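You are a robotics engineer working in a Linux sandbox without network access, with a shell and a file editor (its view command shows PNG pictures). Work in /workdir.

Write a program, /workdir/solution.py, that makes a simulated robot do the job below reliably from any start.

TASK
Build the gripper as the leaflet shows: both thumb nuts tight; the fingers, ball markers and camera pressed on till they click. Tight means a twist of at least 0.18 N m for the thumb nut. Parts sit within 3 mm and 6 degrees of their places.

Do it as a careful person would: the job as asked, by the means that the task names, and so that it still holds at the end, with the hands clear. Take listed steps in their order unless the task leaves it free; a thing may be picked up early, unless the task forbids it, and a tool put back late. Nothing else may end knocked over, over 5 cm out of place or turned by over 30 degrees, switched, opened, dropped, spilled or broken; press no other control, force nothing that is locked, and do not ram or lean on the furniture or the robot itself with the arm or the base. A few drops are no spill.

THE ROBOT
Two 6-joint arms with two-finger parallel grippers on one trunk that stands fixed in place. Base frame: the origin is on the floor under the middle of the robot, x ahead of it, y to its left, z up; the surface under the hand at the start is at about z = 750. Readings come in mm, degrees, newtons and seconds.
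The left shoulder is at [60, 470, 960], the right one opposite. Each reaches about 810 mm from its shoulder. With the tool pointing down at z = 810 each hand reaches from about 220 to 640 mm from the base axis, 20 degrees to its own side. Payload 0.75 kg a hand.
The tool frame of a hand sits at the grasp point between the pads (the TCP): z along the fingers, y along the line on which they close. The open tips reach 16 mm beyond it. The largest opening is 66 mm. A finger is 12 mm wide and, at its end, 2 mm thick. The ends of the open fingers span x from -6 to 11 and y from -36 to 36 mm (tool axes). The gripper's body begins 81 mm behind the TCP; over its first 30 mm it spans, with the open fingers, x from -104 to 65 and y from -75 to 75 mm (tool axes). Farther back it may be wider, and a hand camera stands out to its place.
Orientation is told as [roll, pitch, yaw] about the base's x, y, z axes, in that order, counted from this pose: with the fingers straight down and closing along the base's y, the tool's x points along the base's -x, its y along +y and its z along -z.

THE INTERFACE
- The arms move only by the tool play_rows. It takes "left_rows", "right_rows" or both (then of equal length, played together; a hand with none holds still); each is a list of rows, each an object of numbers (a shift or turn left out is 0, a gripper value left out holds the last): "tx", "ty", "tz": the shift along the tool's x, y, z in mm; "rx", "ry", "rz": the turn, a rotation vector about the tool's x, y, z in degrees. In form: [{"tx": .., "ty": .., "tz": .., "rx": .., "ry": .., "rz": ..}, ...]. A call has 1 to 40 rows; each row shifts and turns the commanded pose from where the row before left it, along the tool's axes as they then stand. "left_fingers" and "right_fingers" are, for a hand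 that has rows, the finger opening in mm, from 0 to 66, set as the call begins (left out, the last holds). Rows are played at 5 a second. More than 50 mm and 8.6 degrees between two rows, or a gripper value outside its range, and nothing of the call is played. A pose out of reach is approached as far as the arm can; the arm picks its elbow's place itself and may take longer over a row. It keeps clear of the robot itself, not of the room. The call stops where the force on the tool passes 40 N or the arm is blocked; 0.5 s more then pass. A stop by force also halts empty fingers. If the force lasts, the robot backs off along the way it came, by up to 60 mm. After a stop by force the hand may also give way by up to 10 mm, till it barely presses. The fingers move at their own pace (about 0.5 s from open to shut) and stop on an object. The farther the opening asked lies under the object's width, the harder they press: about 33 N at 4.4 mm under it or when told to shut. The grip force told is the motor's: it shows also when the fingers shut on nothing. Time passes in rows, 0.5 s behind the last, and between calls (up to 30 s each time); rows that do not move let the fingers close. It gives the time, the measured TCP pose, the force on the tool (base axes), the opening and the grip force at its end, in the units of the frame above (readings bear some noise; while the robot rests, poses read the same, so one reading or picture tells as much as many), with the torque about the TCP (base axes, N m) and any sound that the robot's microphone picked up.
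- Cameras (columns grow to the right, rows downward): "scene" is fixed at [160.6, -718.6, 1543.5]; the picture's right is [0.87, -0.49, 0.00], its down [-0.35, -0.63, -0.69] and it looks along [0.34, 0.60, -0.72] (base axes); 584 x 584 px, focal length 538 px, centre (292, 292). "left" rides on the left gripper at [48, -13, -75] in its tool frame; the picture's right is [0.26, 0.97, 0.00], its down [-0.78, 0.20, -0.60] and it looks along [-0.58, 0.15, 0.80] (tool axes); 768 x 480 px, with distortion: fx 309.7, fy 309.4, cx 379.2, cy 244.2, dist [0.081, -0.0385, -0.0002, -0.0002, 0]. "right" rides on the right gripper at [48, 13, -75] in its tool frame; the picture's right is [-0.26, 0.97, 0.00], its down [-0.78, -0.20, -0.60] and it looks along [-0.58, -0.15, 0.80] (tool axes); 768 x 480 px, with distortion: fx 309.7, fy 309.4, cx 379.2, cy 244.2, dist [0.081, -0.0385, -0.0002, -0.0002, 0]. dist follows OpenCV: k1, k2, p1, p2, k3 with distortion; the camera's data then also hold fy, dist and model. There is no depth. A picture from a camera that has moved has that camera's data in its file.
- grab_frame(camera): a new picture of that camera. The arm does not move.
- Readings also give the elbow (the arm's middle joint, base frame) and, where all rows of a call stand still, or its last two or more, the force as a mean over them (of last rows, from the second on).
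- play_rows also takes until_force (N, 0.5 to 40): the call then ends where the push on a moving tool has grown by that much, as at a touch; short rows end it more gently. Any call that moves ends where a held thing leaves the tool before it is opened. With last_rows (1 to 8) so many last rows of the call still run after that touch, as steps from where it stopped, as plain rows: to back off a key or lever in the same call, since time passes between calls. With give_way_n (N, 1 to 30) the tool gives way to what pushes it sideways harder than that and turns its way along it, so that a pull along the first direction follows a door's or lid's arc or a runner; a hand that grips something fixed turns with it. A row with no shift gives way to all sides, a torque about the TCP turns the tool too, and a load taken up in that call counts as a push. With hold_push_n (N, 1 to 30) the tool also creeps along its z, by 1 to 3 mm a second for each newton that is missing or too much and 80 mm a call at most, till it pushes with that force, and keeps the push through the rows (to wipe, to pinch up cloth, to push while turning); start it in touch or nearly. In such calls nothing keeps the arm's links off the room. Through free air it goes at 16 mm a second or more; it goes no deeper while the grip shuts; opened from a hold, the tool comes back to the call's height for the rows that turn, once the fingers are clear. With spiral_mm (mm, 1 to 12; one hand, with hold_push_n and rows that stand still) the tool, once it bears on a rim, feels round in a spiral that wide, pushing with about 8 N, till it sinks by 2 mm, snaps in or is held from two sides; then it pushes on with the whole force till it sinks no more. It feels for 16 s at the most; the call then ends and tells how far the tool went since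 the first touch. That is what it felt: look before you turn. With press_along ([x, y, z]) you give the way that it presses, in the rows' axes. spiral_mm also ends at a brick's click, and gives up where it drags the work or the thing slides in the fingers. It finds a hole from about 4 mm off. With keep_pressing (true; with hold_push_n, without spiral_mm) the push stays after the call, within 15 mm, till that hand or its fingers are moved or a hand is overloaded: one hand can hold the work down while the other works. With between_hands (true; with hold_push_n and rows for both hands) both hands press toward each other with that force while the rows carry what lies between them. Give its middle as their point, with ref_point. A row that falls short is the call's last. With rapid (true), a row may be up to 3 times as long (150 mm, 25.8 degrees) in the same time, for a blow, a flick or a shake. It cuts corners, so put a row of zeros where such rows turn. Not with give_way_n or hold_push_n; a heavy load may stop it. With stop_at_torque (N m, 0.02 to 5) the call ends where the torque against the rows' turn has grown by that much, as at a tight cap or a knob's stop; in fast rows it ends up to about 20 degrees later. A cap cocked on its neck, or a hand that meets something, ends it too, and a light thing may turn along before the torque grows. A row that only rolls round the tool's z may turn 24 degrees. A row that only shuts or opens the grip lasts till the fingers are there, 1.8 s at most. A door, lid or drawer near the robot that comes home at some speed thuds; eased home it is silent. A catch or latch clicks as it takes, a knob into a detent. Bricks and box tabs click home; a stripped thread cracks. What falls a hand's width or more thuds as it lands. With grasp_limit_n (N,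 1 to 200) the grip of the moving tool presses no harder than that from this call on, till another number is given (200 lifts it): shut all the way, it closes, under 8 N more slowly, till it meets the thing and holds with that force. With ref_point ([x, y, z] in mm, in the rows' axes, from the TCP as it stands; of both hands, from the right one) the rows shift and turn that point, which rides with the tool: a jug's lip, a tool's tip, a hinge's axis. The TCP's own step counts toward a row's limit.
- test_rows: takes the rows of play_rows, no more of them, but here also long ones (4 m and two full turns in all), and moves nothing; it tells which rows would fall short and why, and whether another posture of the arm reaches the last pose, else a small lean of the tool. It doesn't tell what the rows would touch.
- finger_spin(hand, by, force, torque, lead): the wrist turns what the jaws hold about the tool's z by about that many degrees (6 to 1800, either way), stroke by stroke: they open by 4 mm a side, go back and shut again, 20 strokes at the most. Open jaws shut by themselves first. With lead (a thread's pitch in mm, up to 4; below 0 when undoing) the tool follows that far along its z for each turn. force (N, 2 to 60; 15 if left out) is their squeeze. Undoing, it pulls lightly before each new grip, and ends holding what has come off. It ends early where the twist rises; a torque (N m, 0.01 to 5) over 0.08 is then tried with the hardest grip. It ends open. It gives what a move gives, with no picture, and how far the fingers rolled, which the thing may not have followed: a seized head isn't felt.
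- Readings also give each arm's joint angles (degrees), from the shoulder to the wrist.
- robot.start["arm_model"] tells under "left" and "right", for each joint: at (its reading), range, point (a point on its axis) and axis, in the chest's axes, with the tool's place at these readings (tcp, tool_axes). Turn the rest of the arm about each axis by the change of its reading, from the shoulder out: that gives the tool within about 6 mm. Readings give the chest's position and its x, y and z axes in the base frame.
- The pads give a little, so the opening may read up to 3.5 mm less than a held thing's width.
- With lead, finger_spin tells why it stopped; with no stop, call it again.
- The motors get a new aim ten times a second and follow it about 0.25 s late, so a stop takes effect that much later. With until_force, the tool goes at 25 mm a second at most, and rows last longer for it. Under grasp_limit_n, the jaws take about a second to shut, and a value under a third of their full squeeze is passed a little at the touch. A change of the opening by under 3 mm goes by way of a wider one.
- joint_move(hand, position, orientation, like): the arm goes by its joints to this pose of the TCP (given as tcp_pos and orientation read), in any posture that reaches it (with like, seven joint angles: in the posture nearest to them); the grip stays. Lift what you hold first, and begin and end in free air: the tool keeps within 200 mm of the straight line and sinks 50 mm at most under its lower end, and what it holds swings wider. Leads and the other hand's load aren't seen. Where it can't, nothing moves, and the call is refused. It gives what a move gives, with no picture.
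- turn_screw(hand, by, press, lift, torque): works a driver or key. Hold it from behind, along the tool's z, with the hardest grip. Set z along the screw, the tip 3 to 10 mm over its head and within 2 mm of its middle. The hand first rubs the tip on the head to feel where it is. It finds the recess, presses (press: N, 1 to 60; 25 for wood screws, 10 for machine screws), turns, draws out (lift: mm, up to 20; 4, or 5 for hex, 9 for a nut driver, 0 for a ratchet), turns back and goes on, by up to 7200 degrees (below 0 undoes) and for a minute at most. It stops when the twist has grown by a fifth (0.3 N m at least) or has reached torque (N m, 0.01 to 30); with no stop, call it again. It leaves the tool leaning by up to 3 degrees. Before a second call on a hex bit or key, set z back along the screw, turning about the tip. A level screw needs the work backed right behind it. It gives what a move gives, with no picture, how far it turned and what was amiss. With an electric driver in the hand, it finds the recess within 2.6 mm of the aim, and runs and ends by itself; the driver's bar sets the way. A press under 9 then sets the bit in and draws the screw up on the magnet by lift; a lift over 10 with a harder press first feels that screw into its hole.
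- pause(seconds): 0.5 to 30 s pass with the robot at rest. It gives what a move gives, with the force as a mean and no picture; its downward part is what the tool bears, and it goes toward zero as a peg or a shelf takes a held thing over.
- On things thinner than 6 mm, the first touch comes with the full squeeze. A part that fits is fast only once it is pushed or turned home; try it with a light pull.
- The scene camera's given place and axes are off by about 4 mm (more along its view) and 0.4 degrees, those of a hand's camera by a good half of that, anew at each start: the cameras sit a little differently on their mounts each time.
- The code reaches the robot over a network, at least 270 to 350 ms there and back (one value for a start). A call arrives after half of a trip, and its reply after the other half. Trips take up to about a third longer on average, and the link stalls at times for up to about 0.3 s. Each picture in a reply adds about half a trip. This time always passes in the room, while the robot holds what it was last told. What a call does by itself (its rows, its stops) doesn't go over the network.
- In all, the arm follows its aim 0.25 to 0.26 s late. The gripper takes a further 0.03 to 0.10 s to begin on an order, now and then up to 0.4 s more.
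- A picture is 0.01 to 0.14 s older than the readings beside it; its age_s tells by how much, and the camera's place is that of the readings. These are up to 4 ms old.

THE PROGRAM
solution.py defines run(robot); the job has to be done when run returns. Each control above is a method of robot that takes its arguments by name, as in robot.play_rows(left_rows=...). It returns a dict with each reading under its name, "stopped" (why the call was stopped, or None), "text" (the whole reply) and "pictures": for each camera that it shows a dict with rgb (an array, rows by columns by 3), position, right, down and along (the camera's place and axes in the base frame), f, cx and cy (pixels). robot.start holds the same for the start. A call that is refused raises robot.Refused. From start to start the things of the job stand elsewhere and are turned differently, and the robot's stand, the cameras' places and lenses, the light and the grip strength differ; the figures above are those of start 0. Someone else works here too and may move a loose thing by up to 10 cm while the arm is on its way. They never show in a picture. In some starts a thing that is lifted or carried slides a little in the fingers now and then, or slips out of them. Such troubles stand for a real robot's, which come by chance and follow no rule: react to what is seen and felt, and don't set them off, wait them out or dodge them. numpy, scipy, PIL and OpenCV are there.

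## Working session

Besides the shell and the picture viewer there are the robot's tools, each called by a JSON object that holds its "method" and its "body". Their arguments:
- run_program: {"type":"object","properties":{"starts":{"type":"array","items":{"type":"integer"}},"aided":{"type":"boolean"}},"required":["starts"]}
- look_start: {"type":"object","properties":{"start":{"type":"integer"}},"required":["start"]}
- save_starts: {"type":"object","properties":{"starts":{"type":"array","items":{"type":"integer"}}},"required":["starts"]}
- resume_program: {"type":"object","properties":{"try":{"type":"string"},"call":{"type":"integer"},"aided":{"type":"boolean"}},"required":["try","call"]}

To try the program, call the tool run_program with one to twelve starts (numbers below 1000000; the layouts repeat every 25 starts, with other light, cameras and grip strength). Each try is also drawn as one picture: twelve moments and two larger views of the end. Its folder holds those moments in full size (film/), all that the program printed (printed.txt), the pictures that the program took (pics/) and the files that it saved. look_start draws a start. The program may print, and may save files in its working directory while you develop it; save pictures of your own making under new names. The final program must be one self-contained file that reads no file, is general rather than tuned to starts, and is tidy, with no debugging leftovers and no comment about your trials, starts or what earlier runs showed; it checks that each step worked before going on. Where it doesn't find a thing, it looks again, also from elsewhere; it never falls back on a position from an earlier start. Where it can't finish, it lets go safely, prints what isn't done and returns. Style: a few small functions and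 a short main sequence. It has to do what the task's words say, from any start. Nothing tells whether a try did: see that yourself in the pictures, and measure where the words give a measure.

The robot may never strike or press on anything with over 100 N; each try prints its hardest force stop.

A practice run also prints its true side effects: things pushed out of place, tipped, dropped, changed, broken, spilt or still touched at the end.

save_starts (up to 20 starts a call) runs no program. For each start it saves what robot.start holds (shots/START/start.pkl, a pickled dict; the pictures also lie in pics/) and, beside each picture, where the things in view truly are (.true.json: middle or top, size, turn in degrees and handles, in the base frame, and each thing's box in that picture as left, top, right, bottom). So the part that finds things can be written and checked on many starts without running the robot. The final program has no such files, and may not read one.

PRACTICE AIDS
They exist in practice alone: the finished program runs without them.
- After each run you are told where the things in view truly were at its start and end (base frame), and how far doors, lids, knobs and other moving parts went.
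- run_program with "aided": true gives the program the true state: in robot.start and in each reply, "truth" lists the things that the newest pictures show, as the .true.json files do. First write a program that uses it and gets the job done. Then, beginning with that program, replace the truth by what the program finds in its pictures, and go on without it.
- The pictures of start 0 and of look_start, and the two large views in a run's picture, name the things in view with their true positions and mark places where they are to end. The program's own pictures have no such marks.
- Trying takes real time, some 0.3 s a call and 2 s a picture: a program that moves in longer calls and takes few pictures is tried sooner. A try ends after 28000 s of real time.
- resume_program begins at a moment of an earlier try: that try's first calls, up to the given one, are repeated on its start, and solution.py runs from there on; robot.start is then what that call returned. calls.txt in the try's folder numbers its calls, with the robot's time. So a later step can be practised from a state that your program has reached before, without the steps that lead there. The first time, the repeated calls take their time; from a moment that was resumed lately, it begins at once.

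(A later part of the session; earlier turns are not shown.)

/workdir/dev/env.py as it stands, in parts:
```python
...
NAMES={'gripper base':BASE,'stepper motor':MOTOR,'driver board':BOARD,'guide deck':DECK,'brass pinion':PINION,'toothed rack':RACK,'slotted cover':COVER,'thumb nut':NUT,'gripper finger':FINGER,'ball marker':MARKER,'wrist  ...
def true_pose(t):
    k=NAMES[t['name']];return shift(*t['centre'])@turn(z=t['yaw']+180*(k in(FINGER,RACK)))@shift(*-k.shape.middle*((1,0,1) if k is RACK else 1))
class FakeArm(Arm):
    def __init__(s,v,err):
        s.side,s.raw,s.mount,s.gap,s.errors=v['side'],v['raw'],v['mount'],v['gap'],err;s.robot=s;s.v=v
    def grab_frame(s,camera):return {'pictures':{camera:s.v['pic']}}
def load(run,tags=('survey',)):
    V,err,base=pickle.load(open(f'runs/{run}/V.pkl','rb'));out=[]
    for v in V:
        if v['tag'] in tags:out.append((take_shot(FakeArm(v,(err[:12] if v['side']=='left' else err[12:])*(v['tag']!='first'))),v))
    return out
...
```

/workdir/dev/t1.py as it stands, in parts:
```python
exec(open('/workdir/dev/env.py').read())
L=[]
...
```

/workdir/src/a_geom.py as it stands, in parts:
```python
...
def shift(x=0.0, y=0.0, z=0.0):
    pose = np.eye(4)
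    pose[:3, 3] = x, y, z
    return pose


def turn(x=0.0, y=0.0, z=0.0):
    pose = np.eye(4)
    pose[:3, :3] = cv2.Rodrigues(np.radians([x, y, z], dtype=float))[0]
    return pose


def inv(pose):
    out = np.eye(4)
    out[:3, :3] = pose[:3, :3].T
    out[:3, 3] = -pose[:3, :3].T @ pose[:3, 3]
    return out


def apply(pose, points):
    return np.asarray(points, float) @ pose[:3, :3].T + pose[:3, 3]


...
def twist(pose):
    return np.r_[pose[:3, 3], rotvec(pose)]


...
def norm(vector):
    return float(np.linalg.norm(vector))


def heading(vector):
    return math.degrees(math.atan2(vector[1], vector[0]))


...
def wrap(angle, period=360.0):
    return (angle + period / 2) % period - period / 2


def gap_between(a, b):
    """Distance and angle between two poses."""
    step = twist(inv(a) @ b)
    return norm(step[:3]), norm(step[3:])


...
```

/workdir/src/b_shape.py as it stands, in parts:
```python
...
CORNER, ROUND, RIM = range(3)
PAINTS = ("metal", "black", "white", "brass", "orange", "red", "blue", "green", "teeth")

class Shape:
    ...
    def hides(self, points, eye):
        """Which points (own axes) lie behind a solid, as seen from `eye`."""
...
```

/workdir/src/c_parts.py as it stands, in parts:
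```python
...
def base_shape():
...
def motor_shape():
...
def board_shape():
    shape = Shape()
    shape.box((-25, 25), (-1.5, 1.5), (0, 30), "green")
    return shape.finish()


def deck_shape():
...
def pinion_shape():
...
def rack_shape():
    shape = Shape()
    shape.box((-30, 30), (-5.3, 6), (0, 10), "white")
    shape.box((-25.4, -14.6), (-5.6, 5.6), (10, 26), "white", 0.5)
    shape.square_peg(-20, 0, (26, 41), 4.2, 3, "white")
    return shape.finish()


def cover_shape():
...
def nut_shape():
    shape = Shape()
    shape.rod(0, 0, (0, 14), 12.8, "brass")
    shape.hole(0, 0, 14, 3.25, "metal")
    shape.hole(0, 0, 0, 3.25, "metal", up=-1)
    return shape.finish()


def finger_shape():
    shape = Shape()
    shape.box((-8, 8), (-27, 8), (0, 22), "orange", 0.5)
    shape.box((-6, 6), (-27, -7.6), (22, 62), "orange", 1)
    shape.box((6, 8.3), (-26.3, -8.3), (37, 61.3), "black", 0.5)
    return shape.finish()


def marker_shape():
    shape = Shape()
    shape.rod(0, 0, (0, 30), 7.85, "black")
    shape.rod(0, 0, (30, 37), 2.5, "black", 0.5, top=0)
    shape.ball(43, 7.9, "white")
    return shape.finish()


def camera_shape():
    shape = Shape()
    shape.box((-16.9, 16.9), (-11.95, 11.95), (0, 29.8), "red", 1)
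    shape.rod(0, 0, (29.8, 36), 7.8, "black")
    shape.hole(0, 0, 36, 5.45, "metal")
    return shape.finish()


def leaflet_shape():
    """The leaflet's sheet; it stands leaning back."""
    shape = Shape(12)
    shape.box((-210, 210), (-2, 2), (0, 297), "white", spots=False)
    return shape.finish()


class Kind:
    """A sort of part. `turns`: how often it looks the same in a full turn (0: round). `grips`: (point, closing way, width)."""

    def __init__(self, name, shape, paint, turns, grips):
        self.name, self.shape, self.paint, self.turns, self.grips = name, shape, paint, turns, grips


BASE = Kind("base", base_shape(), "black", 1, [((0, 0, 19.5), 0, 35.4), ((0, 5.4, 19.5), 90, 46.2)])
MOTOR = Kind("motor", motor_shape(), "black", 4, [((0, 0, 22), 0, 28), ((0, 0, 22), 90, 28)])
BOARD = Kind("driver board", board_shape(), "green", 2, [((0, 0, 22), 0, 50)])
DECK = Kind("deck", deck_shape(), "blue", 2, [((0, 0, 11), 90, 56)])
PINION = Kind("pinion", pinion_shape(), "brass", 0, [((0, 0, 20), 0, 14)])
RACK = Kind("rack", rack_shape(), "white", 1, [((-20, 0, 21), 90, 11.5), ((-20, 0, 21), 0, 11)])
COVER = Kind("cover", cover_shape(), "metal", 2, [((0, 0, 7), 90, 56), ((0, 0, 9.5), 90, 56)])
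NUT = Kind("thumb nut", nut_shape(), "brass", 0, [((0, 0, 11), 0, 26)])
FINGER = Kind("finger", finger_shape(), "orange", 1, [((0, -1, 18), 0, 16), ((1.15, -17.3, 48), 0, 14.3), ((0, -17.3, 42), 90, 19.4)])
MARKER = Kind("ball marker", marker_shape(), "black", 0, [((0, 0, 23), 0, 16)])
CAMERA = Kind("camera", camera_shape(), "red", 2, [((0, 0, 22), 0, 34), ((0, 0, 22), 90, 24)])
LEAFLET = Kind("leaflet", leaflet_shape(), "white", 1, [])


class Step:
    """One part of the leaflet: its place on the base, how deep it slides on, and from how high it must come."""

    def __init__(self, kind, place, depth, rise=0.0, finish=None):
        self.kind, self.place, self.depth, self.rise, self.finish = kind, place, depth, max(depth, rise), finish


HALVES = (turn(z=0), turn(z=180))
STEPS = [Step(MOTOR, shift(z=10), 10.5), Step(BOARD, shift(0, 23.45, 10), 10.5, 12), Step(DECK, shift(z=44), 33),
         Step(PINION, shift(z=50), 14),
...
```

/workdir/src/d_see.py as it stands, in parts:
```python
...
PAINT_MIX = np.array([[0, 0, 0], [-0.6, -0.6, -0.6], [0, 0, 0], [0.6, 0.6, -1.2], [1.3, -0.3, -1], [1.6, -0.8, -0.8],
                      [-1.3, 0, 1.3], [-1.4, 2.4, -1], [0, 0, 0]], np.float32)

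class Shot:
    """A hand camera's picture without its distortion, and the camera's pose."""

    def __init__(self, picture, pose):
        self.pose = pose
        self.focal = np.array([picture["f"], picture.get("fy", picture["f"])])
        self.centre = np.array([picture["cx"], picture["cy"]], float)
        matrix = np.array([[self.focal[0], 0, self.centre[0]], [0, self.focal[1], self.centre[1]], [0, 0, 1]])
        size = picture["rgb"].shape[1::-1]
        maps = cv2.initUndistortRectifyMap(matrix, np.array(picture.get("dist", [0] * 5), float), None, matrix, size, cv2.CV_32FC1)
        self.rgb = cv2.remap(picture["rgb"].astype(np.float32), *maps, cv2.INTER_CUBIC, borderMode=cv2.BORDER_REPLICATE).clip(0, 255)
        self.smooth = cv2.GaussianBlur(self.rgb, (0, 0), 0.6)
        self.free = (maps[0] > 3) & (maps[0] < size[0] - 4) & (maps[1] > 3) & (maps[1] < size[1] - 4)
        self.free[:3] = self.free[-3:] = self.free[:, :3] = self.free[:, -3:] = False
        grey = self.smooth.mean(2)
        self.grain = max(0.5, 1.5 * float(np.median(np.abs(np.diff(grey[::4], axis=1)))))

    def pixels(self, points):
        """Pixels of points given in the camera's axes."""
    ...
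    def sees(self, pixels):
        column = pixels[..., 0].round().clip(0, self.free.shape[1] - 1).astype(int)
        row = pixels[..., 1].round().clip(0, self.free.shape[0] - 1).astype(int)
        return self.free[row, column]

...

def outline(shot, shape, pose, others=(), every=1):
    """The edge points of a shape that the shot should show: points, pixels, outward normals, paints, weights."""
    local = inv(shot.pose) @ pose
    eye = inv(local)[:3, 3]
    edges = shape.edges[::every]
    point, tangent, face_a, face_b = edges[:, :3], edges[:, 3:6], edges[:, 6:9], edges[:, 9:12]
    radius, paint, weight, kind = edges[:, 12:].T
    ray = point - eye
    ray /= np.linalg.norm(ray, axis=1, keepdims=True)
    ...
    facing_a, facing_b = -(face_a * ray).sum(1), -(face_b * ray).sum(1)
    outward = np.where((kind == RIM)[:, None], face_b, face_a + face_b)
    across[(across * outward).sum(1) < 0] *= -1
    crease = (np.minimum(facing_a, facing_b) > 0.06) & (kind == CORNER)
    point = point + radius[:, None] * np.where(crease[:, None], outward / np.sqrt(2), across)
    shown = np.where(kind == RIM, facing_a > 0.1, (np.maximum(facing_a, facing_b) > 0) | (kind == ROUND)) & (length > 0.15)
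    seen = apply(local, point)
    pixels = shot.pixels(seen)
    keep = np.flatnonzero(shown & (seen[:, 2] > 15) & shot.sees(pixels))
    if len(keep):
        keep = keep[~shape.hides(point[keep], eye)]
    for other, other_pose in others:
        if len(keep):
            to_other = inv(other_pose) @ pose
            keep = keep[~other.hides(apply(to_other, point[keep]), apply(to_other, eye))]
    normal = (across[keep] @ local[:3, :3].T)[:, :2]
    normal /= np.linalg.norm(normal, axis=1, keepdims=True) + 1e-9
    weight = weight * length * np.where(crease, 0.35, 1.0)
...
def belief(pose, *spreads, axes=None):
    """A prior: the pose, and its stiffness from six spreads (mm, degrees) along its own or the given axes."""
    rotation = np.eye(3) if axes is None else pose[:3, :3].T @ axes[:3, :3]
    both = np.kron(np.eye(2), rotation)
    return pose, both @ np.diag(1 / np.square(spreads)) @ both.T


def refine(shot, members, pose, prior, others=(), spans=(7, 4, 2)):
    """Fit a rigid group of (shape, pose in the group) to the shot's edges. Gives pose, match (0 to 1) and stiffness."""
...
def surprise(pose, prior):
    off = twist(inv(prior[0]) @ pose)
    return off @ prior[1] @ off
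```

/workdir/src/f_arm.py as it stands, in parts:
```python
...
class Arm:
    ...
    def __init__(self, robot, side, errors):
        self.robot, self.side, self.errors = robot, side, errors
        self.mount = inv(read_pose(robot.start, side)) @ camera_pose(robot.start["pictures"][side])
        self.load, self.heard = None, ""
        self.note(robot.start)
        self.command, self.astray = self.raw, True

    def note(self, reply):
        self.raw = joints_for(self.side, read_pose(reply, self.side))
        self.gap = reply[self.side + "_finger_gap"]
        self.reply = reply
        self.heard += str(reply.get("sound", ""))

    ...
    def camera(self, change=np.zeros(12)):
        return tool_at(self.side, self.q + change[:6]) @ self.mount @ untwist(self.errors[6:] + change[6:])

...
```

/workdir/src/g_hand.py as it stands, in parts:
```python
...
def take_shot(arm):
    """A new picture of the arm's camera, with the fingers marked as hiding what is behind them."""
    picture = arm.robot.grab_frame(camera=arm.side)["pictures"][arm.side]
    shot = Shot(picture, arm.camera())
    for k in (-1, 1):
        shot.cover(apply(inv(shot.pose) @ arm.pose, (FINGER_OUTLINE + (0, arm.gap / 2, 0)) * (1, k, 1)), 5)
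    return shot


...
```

View /workdir/tmp/o.png

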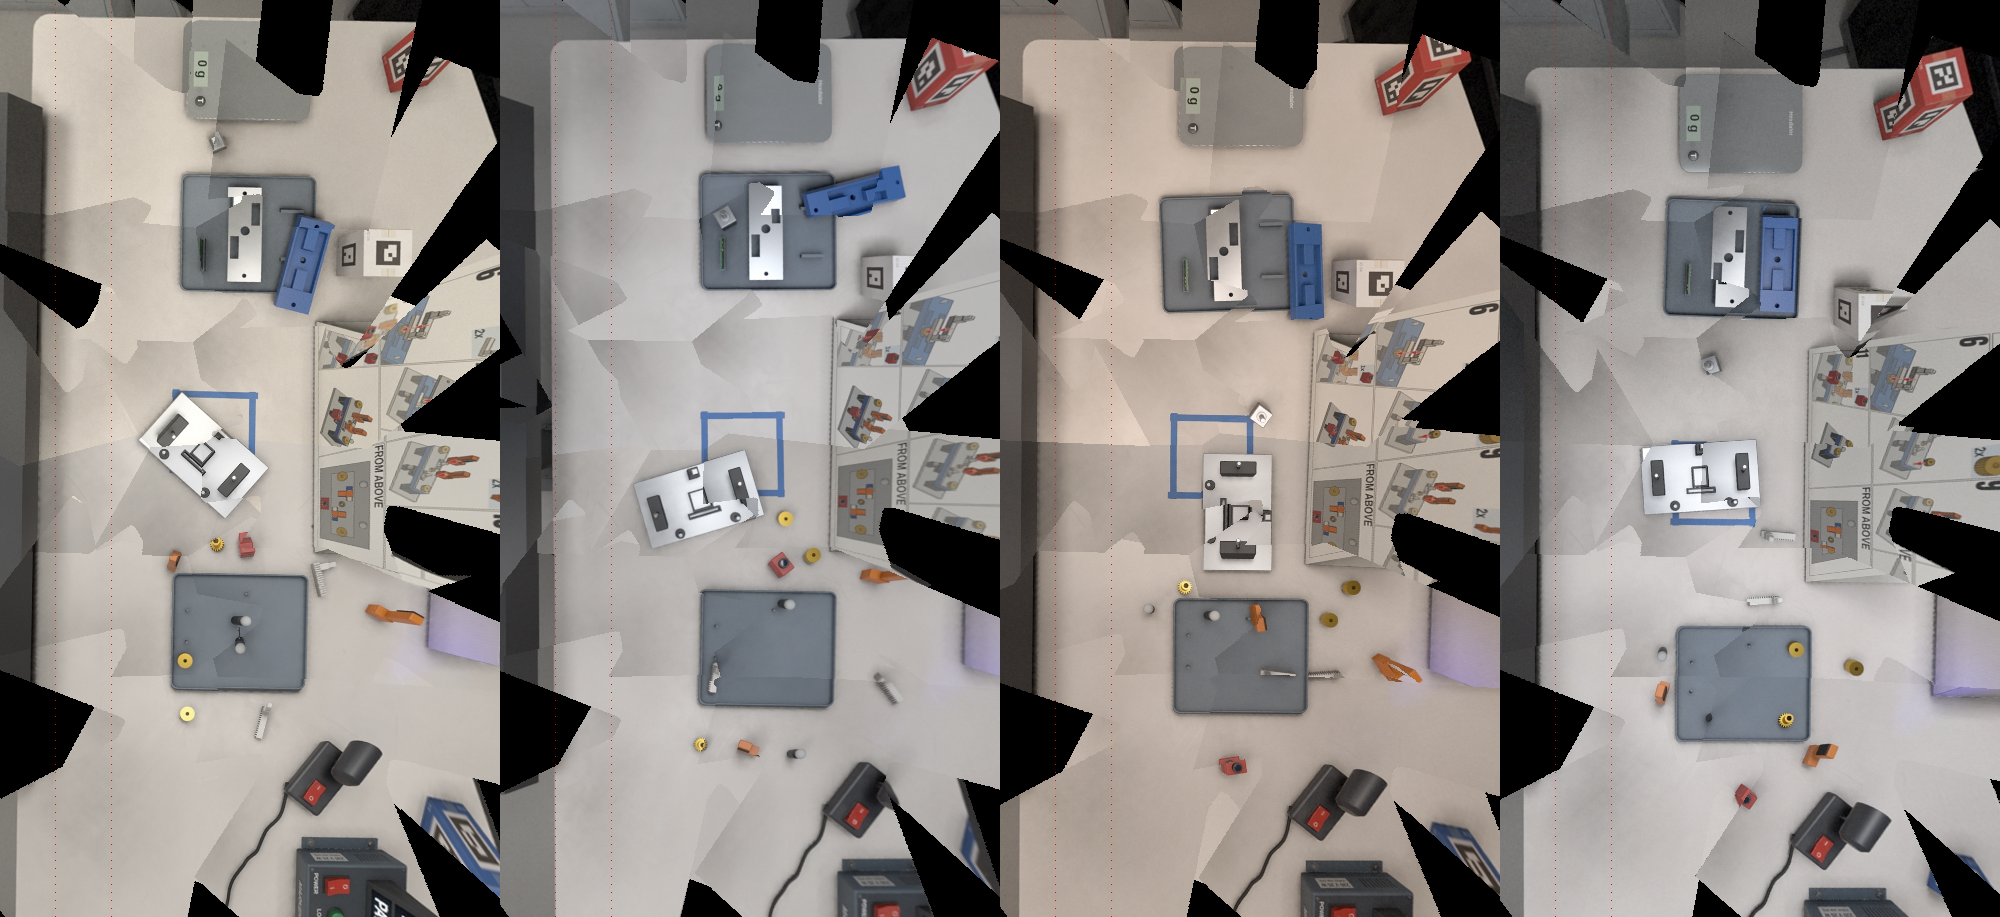

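```bash
cd /workdir; python3 - <<'E'
s=open('/workdir/src/d_see.py').read()
s=s.replace("def __init__(self, picture, pose):\n        self.pose = pose","def __init__(self, picture, pose, white=None):\n        self.pose, self.cues = pose, {}")
s=s.replace("""axis=1)))))
""","""axis=1)))))
        self.white = np.median(self.smooth[grey >= np.percentile(grey, 65)], axis=0) if white is None else white
""")
s=s.replace("def outline(shot, shape, pose, others=(), every=1):","def outline(shot, shape, pose, others=(), every=1, whole=False):")
s=s.replace("& shot.sees(pixels))\n    if len(keep):","& (whole | shot.sees(pixels)))\n    if len(keep):")
open('/workdir/src/d_see.py','w').write(s)
s=open('/workdir/src/g_hand.py').read()
s=s.replace("    shot = Shot(picture, arm.camera())\n","    shot = Shot(picture, arm.camera(), arm.white)\n    arm.white = shot.white\n")
open('/workdir/src/g_hand.py','w').write(s)
s=open('/workdir/src/f_arm.py').read()
s=s.replace('self.load, self.heard = None, ""','self.load, self.white, self.heard = None, None, ""').replace('''self.heard += str(reply.get("sound", ""))''','''self.heard += " ".join(line for line in reply["text"].splitlines() if "click" in line)''')
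open('/workdir/src/f_arm.py','w').write(s)
s=open('/workdir/src/b_shape.py').read()
s=s.replace(', "green", "teeth")',', "green")')
open('/workdir/src/b_shape.py','w').write(s)
s=open('/workdir/src/d_see.py').read()
s=s.replace("[-1.4, 2.4, -1], [0, 0, 0]], np.float32)","[-1.4, 2.4, -1]], np.float32)")
open('/workdir/src/d_see.py','w').write(s)
s=open('/workdir/dev/env.py').read()
s=s.replace("s.robot=s;s.v=v","s.robot=s;s.v=v;s.white=v.get('white')")
open('/workdir/dev/env.py','w').write(s)
E
cat > src/e_find.py <<'E'

# ---------------------------------------------------------------- finding


class Cues:
    """A shot, made smaller: how much each pixel looks like each paint, and like an edge of each of eight directions."""

    MARGIN = 120

    def __init__(self, shot, scale):
        image = cv2.resize(shot.smooth, None, fx=scale, fy=scale, interpolation=cv2.INTER_AREA)
        free = cv2.resize(shot.free.astype(np.float32), None, fx=scale, fy=scale, interpolation=cv2.INTER_AREA) > 0.9
        self.scale = scale
        self.paints = self.padded(paint_maps(image / shot.white) * free)
        ways = edge_maps(image, shot.grain * scale) * free
        self.edges = self.padded(ways - 0.5 * np.roll(ways, 4, axis=0))
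        self.busy = self.padded(np.minimum(*(np.array([cv2.blur(way, (11, 11)) for way in half]) for half in (ways[:4], ways[4:]))).max(0)[None])[0]

    def padded(self, maps):
        return np.pad(maps.astype(np.float32), ((0, 0), (self.MARGIN,) * 2, (self.MARGIN,) * 2))

    def cells(self, pixels, reach=0):
        """Rows and columns of the maps for pixels of the shot."""
        cells = ((pixels[..., ::-1] + 0.5) * self.scale - 0.5).round().astype(int) + self.MARGIN
        return cells.clip(reach, np.array(self.busy.shape) - reach - 1)


def cues_of(shot, scale):
    if scale not in shot.cues:
        shot.cues[scale] = Cues(shot, scale)
    return shot.cues[scale]


def paint_maps(image):
    hue, purity, light = np.moveaxis(cv2.cvtColor(image.astype(np.float32), cv2.COLOR_RGB2HSV), 2, 0)
    grey = np.interp(purity * np.minimum(light / 0.3, 1), (0.22, 0.38), (1, 0))

    def tint(middle, width, least):
        return np.interp(np.abs(wrap(hue - middle)), (width, width + 7), (1, 0)) * np.interp(purity, (least - 0.12, least), (0, 1))

    return np.array([grey, grey * np.interp(light, (0.3, 0.45), (1, 0)), grey * np.interp(light, (0.4, 0.6), (0, 1)),
                     tint(48, 11, 0.35), tint(23, 8, 0.45), tint(358, 11, 0.42), tint(220, 14, 0.5), tint(135, 35, 0.28)])


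def edge_maps(image, grain):
    along, down = (cv2.Sobel(image, cv2.CV_32F, *order) / 8 for order in ((1, 0), (0, 1)))
    xx, yy, xy = (along * along).mean(2), (down * down).mean(2), (along * down).mean(2)
    energy, angle = np.hypot(xx - yy, 2 * xy), 0.5 * np.arctan2(2 * xy, xx - yy)
    strength = energy / (energy + (1.2 * grain + 0.018 * image.mean(2)) ** 2)
    return np.array([cv2.dilate(strength * np.cos(angle - k * math.pi / 8) ** 8, np.ones((3, 3))) for k in range(8)])


def seen_spots(shot, shape, pose, others=()):
    """The pixels and paints of the spots of a shape that face the camera."""
    local = inv(shot.pose) @ pose
    eye = inv(local)[:3, 3]
    rays = eye - shape.spots[:, :3]
    spots = shape.spots[(rays * shape.spots[:, 3:6]).sum(1) > 0.2 * np.linalg.norm(rays, axis=1)]
    for other, other_pose in [(shape, pose), *others]:
        if len(spots):
            to_other = inv(other_pose) @ pose
            spots = spots[~other.hides(apply(to_other, spots[:, :3]), apply(to_other, eye))]
    return shot.pixels(apply(local, spots[:, :3])), spots[:, 6].astype(int)


def colour_match(shot, shape, pose, others=()):
    pixels, paint = seen_spots(shot, shape, pose, others)
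    shown = shot.sees(pixels)
    if shown.sum() < 3:
        return 0.5
    cues = cues_of(shot, 1.0)
    rows, columns = cues.cells(pixels[shown]).T
    return float(cues.paints[paint[shown], rows, columns].mean())


def slide_template(shot, cues, shape, pose, reach):
    """Move the shape's look across the picture, up to `reach` cells each way. Gives the best score and its shift in pixels."""
    _, pixels, normal, _, weight = outline(shot, shape, pose, every=len(shape.edges) // 130 + 1, whole=True)
    spots, paint = seen_spots(shot, shape, pose)
    every = len(spots) // 14 + 1
    way = (np.arctan2(normal[:, 1], normal[:, 0]) * 8 / np.pi).round().astype(int) % 8
    score = 0
    for maps, layer, where, share in ((cues.edges, way, pixels, 0.6 * weight / (weight.sum() + 1e-9)),
                                      (cues.paints, paint[::every], spots[::every], np.full(len(paint[::every]), 0.4 / max(1, len(paint[::every]))))):
        rows, columns = (cues.cells(where, reach) - reach).T
        windows = np.lib.stride_tricks.sliding_window_view(maps, (2 * reach + 1,) * 2, axis=(1, 2))
        score = score + np.tensordot(share.astype(np.float32), windows[layer, rows, columns], 1)
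    row, column = np.unravel_index(score.argmax(), score.shape)
    return float(score[row, column]), np.array([column - reach, row - reach]) / cues.scale


def scan(shot, kind, spots, spacing, rests, yaws=None):
    """Rough poses for a kind of part near these spots of the table: (score, pose), best first."""
    shape, found = kind.shape, []
    size = norm(shape.high - shape.low)
    for spot in spots:
        seen = apply(inv(shot.pose), spot + (0, 0, min(shape.middle[2], 25)))
        pixel, zoom = shot.pixels(seen), shot.focal[0] / max(seen[2], 40)
        if seen[2] < 40 or not shot.sees(pixel + zoom * spacing / 2 * np.array([[0, 0], [1, 0], [-1, 0], [0, 1], [0, -1]])).any():
            continue
        cues = cues_of(shot, min(1.0, 2.0 ** round(math.log2(kind.detail / (size * zoom)))))
        reach = int(0.62 * spacing * zoom * cues.scale) + 2
        wide = reach + int(0.3 * size * zoom * cues.scale)
        row, column = cues.cells(pixel, wide)
        around = np.s_[row - wide:row + wide + 1, column - wide:column + wide + 1]
        if cues.busy[around].max() < 0.15 or cv2.blur(cues.paints[PAINTS.index(kind.paint)][around], (3, 3)).max() < 0.5:
            continue
        for rest in rests:
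            upright = abs(rest[2, 2]) > 0.99
            span = 360 if not upright else 360 / kind.turns if kind.turns else 1
            for yaw in np.arange(0, span, 10 if size < 100 else 6) if yaws is None else yaws:
                pose = shift(*spot) @ turn(z=yaw) @ rest
                score, offset = slide_template(shot, cues, shape, pose, reach)
                found.append((score, moved_in_picture(shot, pose, apply(pose, shape.middle), offset)))
    return sorted(found, key=lambda item: -item[0])


def moved_in_picture(shot, pose, point, offset):
    """The pose, shifted level so that its point moves by this offset in the picture."""
    pixel = shot.pixels(apply(inv(shot.pose), point)) + offset
    ray = shot.pose[:3, :3] @ np.r_[(pixel - shot.centre) / shot.focal, 1]
    return shift(*(shot.pose[:3, 3] + ray * (point[2] - shot.pose[2, 3]) / min(ray[2], -0.05) - point)) @ pose


def rest_poses(kind, fallen):
    """The ways that a part can lie, with its middle over the origin."""
    shape, rests = kind.shape, []
    for way in [np.eye(4)] + [turn(*angles) for angles in kind.falls] * fallen:
        corners = apply(way, corners_of(shape))
        rests.append(shift(*-apply(way, shape.middle)[:2], -corners[:, 2].min()) @ way)
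    return rests


def corners_of(shape):
    """Points on the outside of a shape's blocks: their corners, or eight round each end."""
    points = []
    for *block, is_round in shape.blocks:
        ring = [(np.cos(a), np.sin(a)) for a in np.arange(8) * np.pi / 4] if is_round else itertools.product((-1, 1), repeat=2)
        points += [np.array(block[:3]) + np.array(block[3:]) * (x, y, z) for x, y in ring for z in (-1, 1)]
    return np.array(points)


class Thing:
    """A part as it was seen."""

    def __init__(self, kind, pose, score=0.0):
        self.kind, self.shape, self.pose, self.score = kind, kind.shape, pose, score

    @property
    def middle(self):
        return apply(self.pose, self.shape.middle)


def fit_thing(shot, kind, pose, others=()):
    """Fit a rough pose of a part that lies about."""
    loose = kind.wobble if pose[2, 2] > 0.99 else (3, 6)
    prior = belief(pose, 12, 12, loose[0], loose[1], loose[1], 10, axes=np.eye(4))
    pose, match, _ = refine(shot, [(kind.shape, np.eye(4))], pose, prior, others, spans=(9, 5, 3, 2))
    shown = len(outline(shot, kind.shape, pose)[0]) / (len(outline(shot, kind.shape, pose, whole=True)[0]) + 1e-9)
    colour = colour_match(shot, kind.shape, pose, others)
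    return Thing(kind, pose, match * min(1, 0.35 + 0.8 * colour) * min(1, 0.4 + 0.8 * shown) - 0.003 * surprise(pose, prior))


def detect(shot, kind, middle, radius, table, fallen=False, count=4, others=(), yaws=None):
    """Things of this kind within the radius of a point of the table, best first."""
    spacing = kind.spacing * min(1, 0.3 + norm(shot.pose[:3, 3] - np.r_[middle[:2], table]) / 400)
    steps = spacing * np.arange(-(radius // spacing) - 1, radius // spacing + 2)
    spots = [np.array([middle[0] + x, middle[1] + y, table + kind.wobble[0]]) for x in steps for y in steps if math.hypot(x, y) < radius + spacing / 2]
    rough = []
    for score, pose in scan(shot, kind, spots, spacing, rest_poses(kind, fallen), yaws):
        if score < 0.4 or len(rough) == 3 * count:
            break
        near = [other for other in rough if norm(apply(other, kind.shape.middle) - apply(pose, kind.shape.middle)) < 25]
        if len(near) < (3 if count > 2 else 6) and all(max(np.divide(gap_between(other, pose), (5, 15))) > 1 for other in near):
            rough.append(pose)
    return distinct([fit_thing(shot, kind, pose, others) for pose in rough])


def distinct(things):
    """The things, best first, without those that stand where a better one does."""
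    kept = []
    for thing in sorted(things, key=lambda thing: -thing.score):
        if not any(overlap(thing, other) for other in kept):
            kept.append(thing)
    return kept


def overlap(a, b):
    def inside(one, other):
        return (np.abs(apply(inv(other.pose), one.middle) - other.shape.middle) < other.shape.high - other.shape.middle + 4).all()
    return inside(a, b) or inside(b, a)
E
python3 - <<'E'
s=open('/workdir/src/c_parts.py').read()
a=s.index('class Kind');b=s.index('class Step')
s=s[:a]+'''class Kind:
    """A sort of part.

    turns: how often it looks the same in a full turn (0: it is round). grips: (point, closing way, width).
    falls: turns that bring it to its other ways of lying. wobble: how far (mm, degrees) it may lie off the bare table.
    """

    def __init__(self, name, shape, paint, turns, grips, falls=(), wobble=(2.5, 0.7)):
        self.name, self.shape, self.paint, self.turns = name, shape, paint, turns
        self.grips, self.falls, self.wobble = grips, falls, wobble
        self.spacing, self.detail = (45, 55) if norm(shape.high - shape.low) < 100 else (80, 85)


SIDEWAYS, ENDWAYS, OVER = [(90, 0, 0), (-90, 0, 0)], [(0, 90, 0), (0, -90, 0)], [(180, 0, 0)]
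BASE = Kind("base", base_shape(), "black", 1, [((0, 0, 19.5), 0, 35.4), ((0, 5.4, 19.5), 90, 46.2)], wobble=(1, 0.5))
MOTOR = Kind("motor", motor_shape(), "black", 4, [((0, 0, 22), 0, 28), ((0, 0, 22), 90, 28)], SIDEWAYS[:1])
BOARD = Kind("driver board", board_shape(), "green", 2, [((0, 0, 22), 0, 50)], SIDEWAYS[:1], (4, 3))
DECK = Kind("deck", deck_shape(), "blue", 2, [((0, 0, 11), 90, 56)], SIDEWAYS[:1] + OVER, (11, 8))
PINION = Kind("pinion", pinion_shape(), "brass", 0, [((0, 0, 20), 0, 14)], [(90, 0, 0), (110, 0, 0)] + OVER)
RACK = Kind("rack", rack_shape(), "white", 1, [((-20, 0, 21), 90, 11.5), ((-20, 0, 21), 0, 11)], SIDEWAYS)
COVER = Kind("cover", cover_shape(), "metal", 2, [((0, 0, 7), 90, 56), ((0, 0, 9.5), 90, 56)], OVER, (13, 5))
NUT = Kind("thumb nut", nut_shape(), "brass", 0, [((0, 0, 11), 0, 26)], SIDEWAYS[:1])
FINGER = Kind("finger", finger_shape(), "orange", 1,
              [((0, -1, 18), 0, 16), ((1.15, -17.3, 48), 0, 14.3), ((0, -17.3, 42), 90, 19.4)], SIDEWAYS[:1] + ENDWAYS)
MARKER = Kind("ball marker", marker_shape(), "black", 0, [((0, 0, 23), 0, 16)], SIDEWAYS[:1])
CAMERA = Kind("camera", camera_shape(), "red", 2, [((0, 0, 22), 0, 34), ((0, 0, 22), 90, 24)], SIDEWAYS[:1] + ENDWAYS[:1] + OVER)
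LEAFLET = Kind("leaflet", leaflet_shape(), "white", 1, [])


'''+s[b:]
open('/workdir/src/c_parts.py','w').write(s)
E
cat > dev/t2.py <<'E'
exec(open('/workdir/dev/env.py').read())
from collections import Counter
for r in sys.argv[1:]:
    A=load(r,('first','survey'));W={v['side']:sh.white for sh,v in A if v['tag']=='first'};T={};F=[];tm=Counter()
    for sh,v in A:
        for t in v['truth']:
            if t['name'] in NAMES:T[(t['name'],round(t['centre'][0]/1),round(t['centre'][1]/1))]=t
        sh.white=W[v['side']]
        if v['tag']=='first':
            t0=time.time();d=detect(sh,BASE,(450,20),220,750,count=2);tm['base']+=time.time()-t0
            t=[t for t in v['truth'] if t['name']=='gripper base'][0]
            print(r,'base',[(round(x.score,2),twist(inv(true_pose(t))@x.pose).round().tolist()) for x in d[:2]]);continue
        ray=sh.pose[:3,:3]@(0,-.33,1);aim=sh.pose[:3,3]+ray*(750-sh.pose[2,3])/ray[2]
        for k in list(NAMES.values())[1:]:
            t0=time.time();F+=detect(sh,k,aim,190,750);tm[k.name]+=time.time()-t0
    F=distinct(F);T=list(T.values())
    for k in list(NAMES.values())[1:]:
        o=[];hit=set()
        for f in [f for f in F if f.kind is k][:4]:
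            t=min(T,key=lambda t:norm(np.array(t['centre'])-f.middle));d=norm(np.array(t['centre'])-f.middle)
            if d<18 and NAMES[t['name']] is k:
                y=wrap(heading(f.pose[:3,0])-heading(true_pose(t)[:3,0]),360/k.turns) if k.turns else 0
                o.append(f"{f.score:.2f}"+(f"(yaw{y:.0f})" if abs(y)>6 else ''));hit.add(id(t))
            else:o.append(f"X{f.score:.2f}@{f.middle[0]:.0f},{f.middle[1]:.0f}"+(t['name'] if d<30 else ''))
        print('  ',k.name[:6],*o,*['MISS%s'%t['centre'] for t in T if NAMES[t['name']] is k and id(t) not in hit],end=';')
    print('\n  ',{k[:6]:round(v,1) for k,v in tm.items()})
E
export OMP_NUM_THREADS=1 OPENBLAS_NUM_THREADS=1; python3 dev/t2.py 011_start2 011_start15 > tmp/a.txt 2>&1 & python3 dev/t2.py 011_start21 011_start7 >tmp/b.txt 2>&1; wait; cat tmp/a.txt tmp/b.txt
```

```text
011_start2 base [(np.float64(0.84), [9.0, -2.0, -1.0, 0.0, -1.0, -2.0])]
011_start2 base [(np.float64(0.71), [26.0, -9.0, 1.0, -1.0, -3.0, -0.0])]
   motor 0.74 X0.66@463,-16gripper base X0.48@401,22 X0.48@416,41;   driver 0.69;   deck 0.85 X0.08@594,294;   pinion 0.76 X0.28@726,75 X0.17@866,-16 X0.12@697,-103;   rack 0.70 X0.63@669,-246 X0.56@481,-106 X0.55@494,271 MISS[690.0, -228.0, 756.0];   cover 0.98 X0.51@778,-91 X0.48@828,-84 X0.45@725,-743;   thumb  0.78 0.77;   finger 0.78 0.75;   ball m 0.76 0.70 X0.42@809,686 X0.40@496,15;   camera 0.84 X0.39@662,-629 X0.18@783,666 X0.11@739,149;
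   {'base': 7.9, 'motor': 9.2, 'driver': 0.4, 'deck': 2.9, 'pinion': 0.2, 'rack': 14.0, 'cover': 6.2, 'thumb ': 0.1, 'finger': 1.7, 'ball m': 0.9, 'camera': 0.9}
011_start15 base [(np.float64(0.69), [-6.0, -6.0, -4.0, -1.0, 0.0, 1.0]), (np.float64(0.06), [220.0, -228.0, -0.0, -0.0, 0.0, 79.0])]
011_start15 base [(np.float64(0.75), [8.0, -5.0, -3.0, -0.0, -1.0, -2.0]), (np.float64(0.13), [-224.0, -366.0, -0.0, 0.0, 1.0, -31.0])]
   motor 0.83 X0.70@455,-99gripper base X0.47@378,-108 X0.46@694,-656;   driver 0.70 X0.05@540,396 X0.04@541,325 X0.02@465,394;   deck 0.78;   pinion 0.60 X0.24@734,-150;   rack 0.67 X0.52@464,-43 X0.51@520,274 X0.48@847,-111 MISS[792.0, -444.0, 770.0];   cover 0.98 X0.45@523,379 X0.43@756,-41 X0.40@170,-28;   thumb  0.75 0.75 X0.17@751,23;   finger 0.73 0.70 X0.22@521,-541gripper finger X0.18@758,46;   ball m 0.79 0.71 X0.43@421,-152 X0.35@757,310;   camera 0.80 X0.14@778,156;
   {'base': 7.0, 'motor': 7.4, 'driver': 0.3, 'deck': 2.5, 'pinion': 0.1, 'rack': 12.5, 'cover': 5.9, 'thumb ': 0.1, 'finger': 1.4, 'ball m': 0.7, 'camera': 0.8}
011_start21 base [(np.float64(0.13), [433.0, -2.0, -1.0, -0.0, 1.0, 89.0]), (np.float64(0.13), [61.0, 2.0, -1.0, 0.0, -0.0, -87.0])]
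011_start21 base [(np.float64(0.13), [92.0, 51.0, -0.0, 0.0, -0.0, 5.0]), (np.float64(0.11), [210.0, 386.0, -1.0, -0.0, -1.0, -177.0])]
   motor 0.78 X0.67@523,-123gripper base X0.44@514,-201 X0.43@546,-209;   driver 0.64 X0.06@446,243;   deck 0.71 X0.46@651,306guide deck X0.14@491,28;   pinion 0.68 X0.25@690,-85 X0.24@686,-179 X0.20@697,-7;   rack X0.60@439,625 X0.55@711,-58 0.53 X0.53@541,-30 MISS[686.0, -413.0, 770.0];   cover 0.98 X0.52@610,-114 X0.48@718,-69 X0.48@502,14;   thumb  0.79 0.76;   finger 0.77 0.44(yaw20) X0.12@861,-78 X0.11@575,-318gripper finger;   ball m 0.76 0.68 X0.47@484,-77 X0.40@571,-122;   camera 0.81 X0.15@772,612;
   {'base': 7.7, 'motor': 9.0, 'driver': 0.3, 'deck': 3.4, 'pinion': 0.2, 'rack': 13.9, 'cover': 6.3, 'thumb ': 0.1, 'finger': 2.0, 'ball m': 0.9, 'camera': 0.9}
011_start7 base [(np.float64(0.67), [17.0, 14.0, -3.0, 2.0, -1.0, 3.0])]
011_start7 base [(np.float64(0.57), [11.0, 14.0, -6.0, 1.0, -2.0, -1.0])]
   motor 0.68 X0.55@505,182gripper base X0.52@556,104 X0.48@800,-738;   driver 0.63 X0.05@446,353;   deck 0.80;   pinion 0.70 X0.24@682,12 X0.21@690,-55 X0.14@693,282;   rack 0.83 X0.63@700,304 X0.62@737,-103 X0.60@679,-101 MISS[533.0, -137.0, 770.0];   cover 0.95 X0.49@895,-68 X0.47@663,224 X0.47@678,-724;   thumb  0.81 0.76;   finger 0.80 0.71 0.24(yaw-97) X0.11@423,-191;   ball m X0.80@550,130 0.71 0.71 X0.38@577,151;   camera 0.78 X0.27@687,-562 X0.24@730,-718 X0.08@624,-526;
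   {'base': 6.1, 'motor': 8.1, 'driver': 0.3, 'deck': 3.0, 'pinion': 0.2, 'rack': 13.6, 'cover': 6.1, 'thumb ': 0.1, 'finger': 2.0, 'ball m': 0.8, 'camera': 1.1}
```

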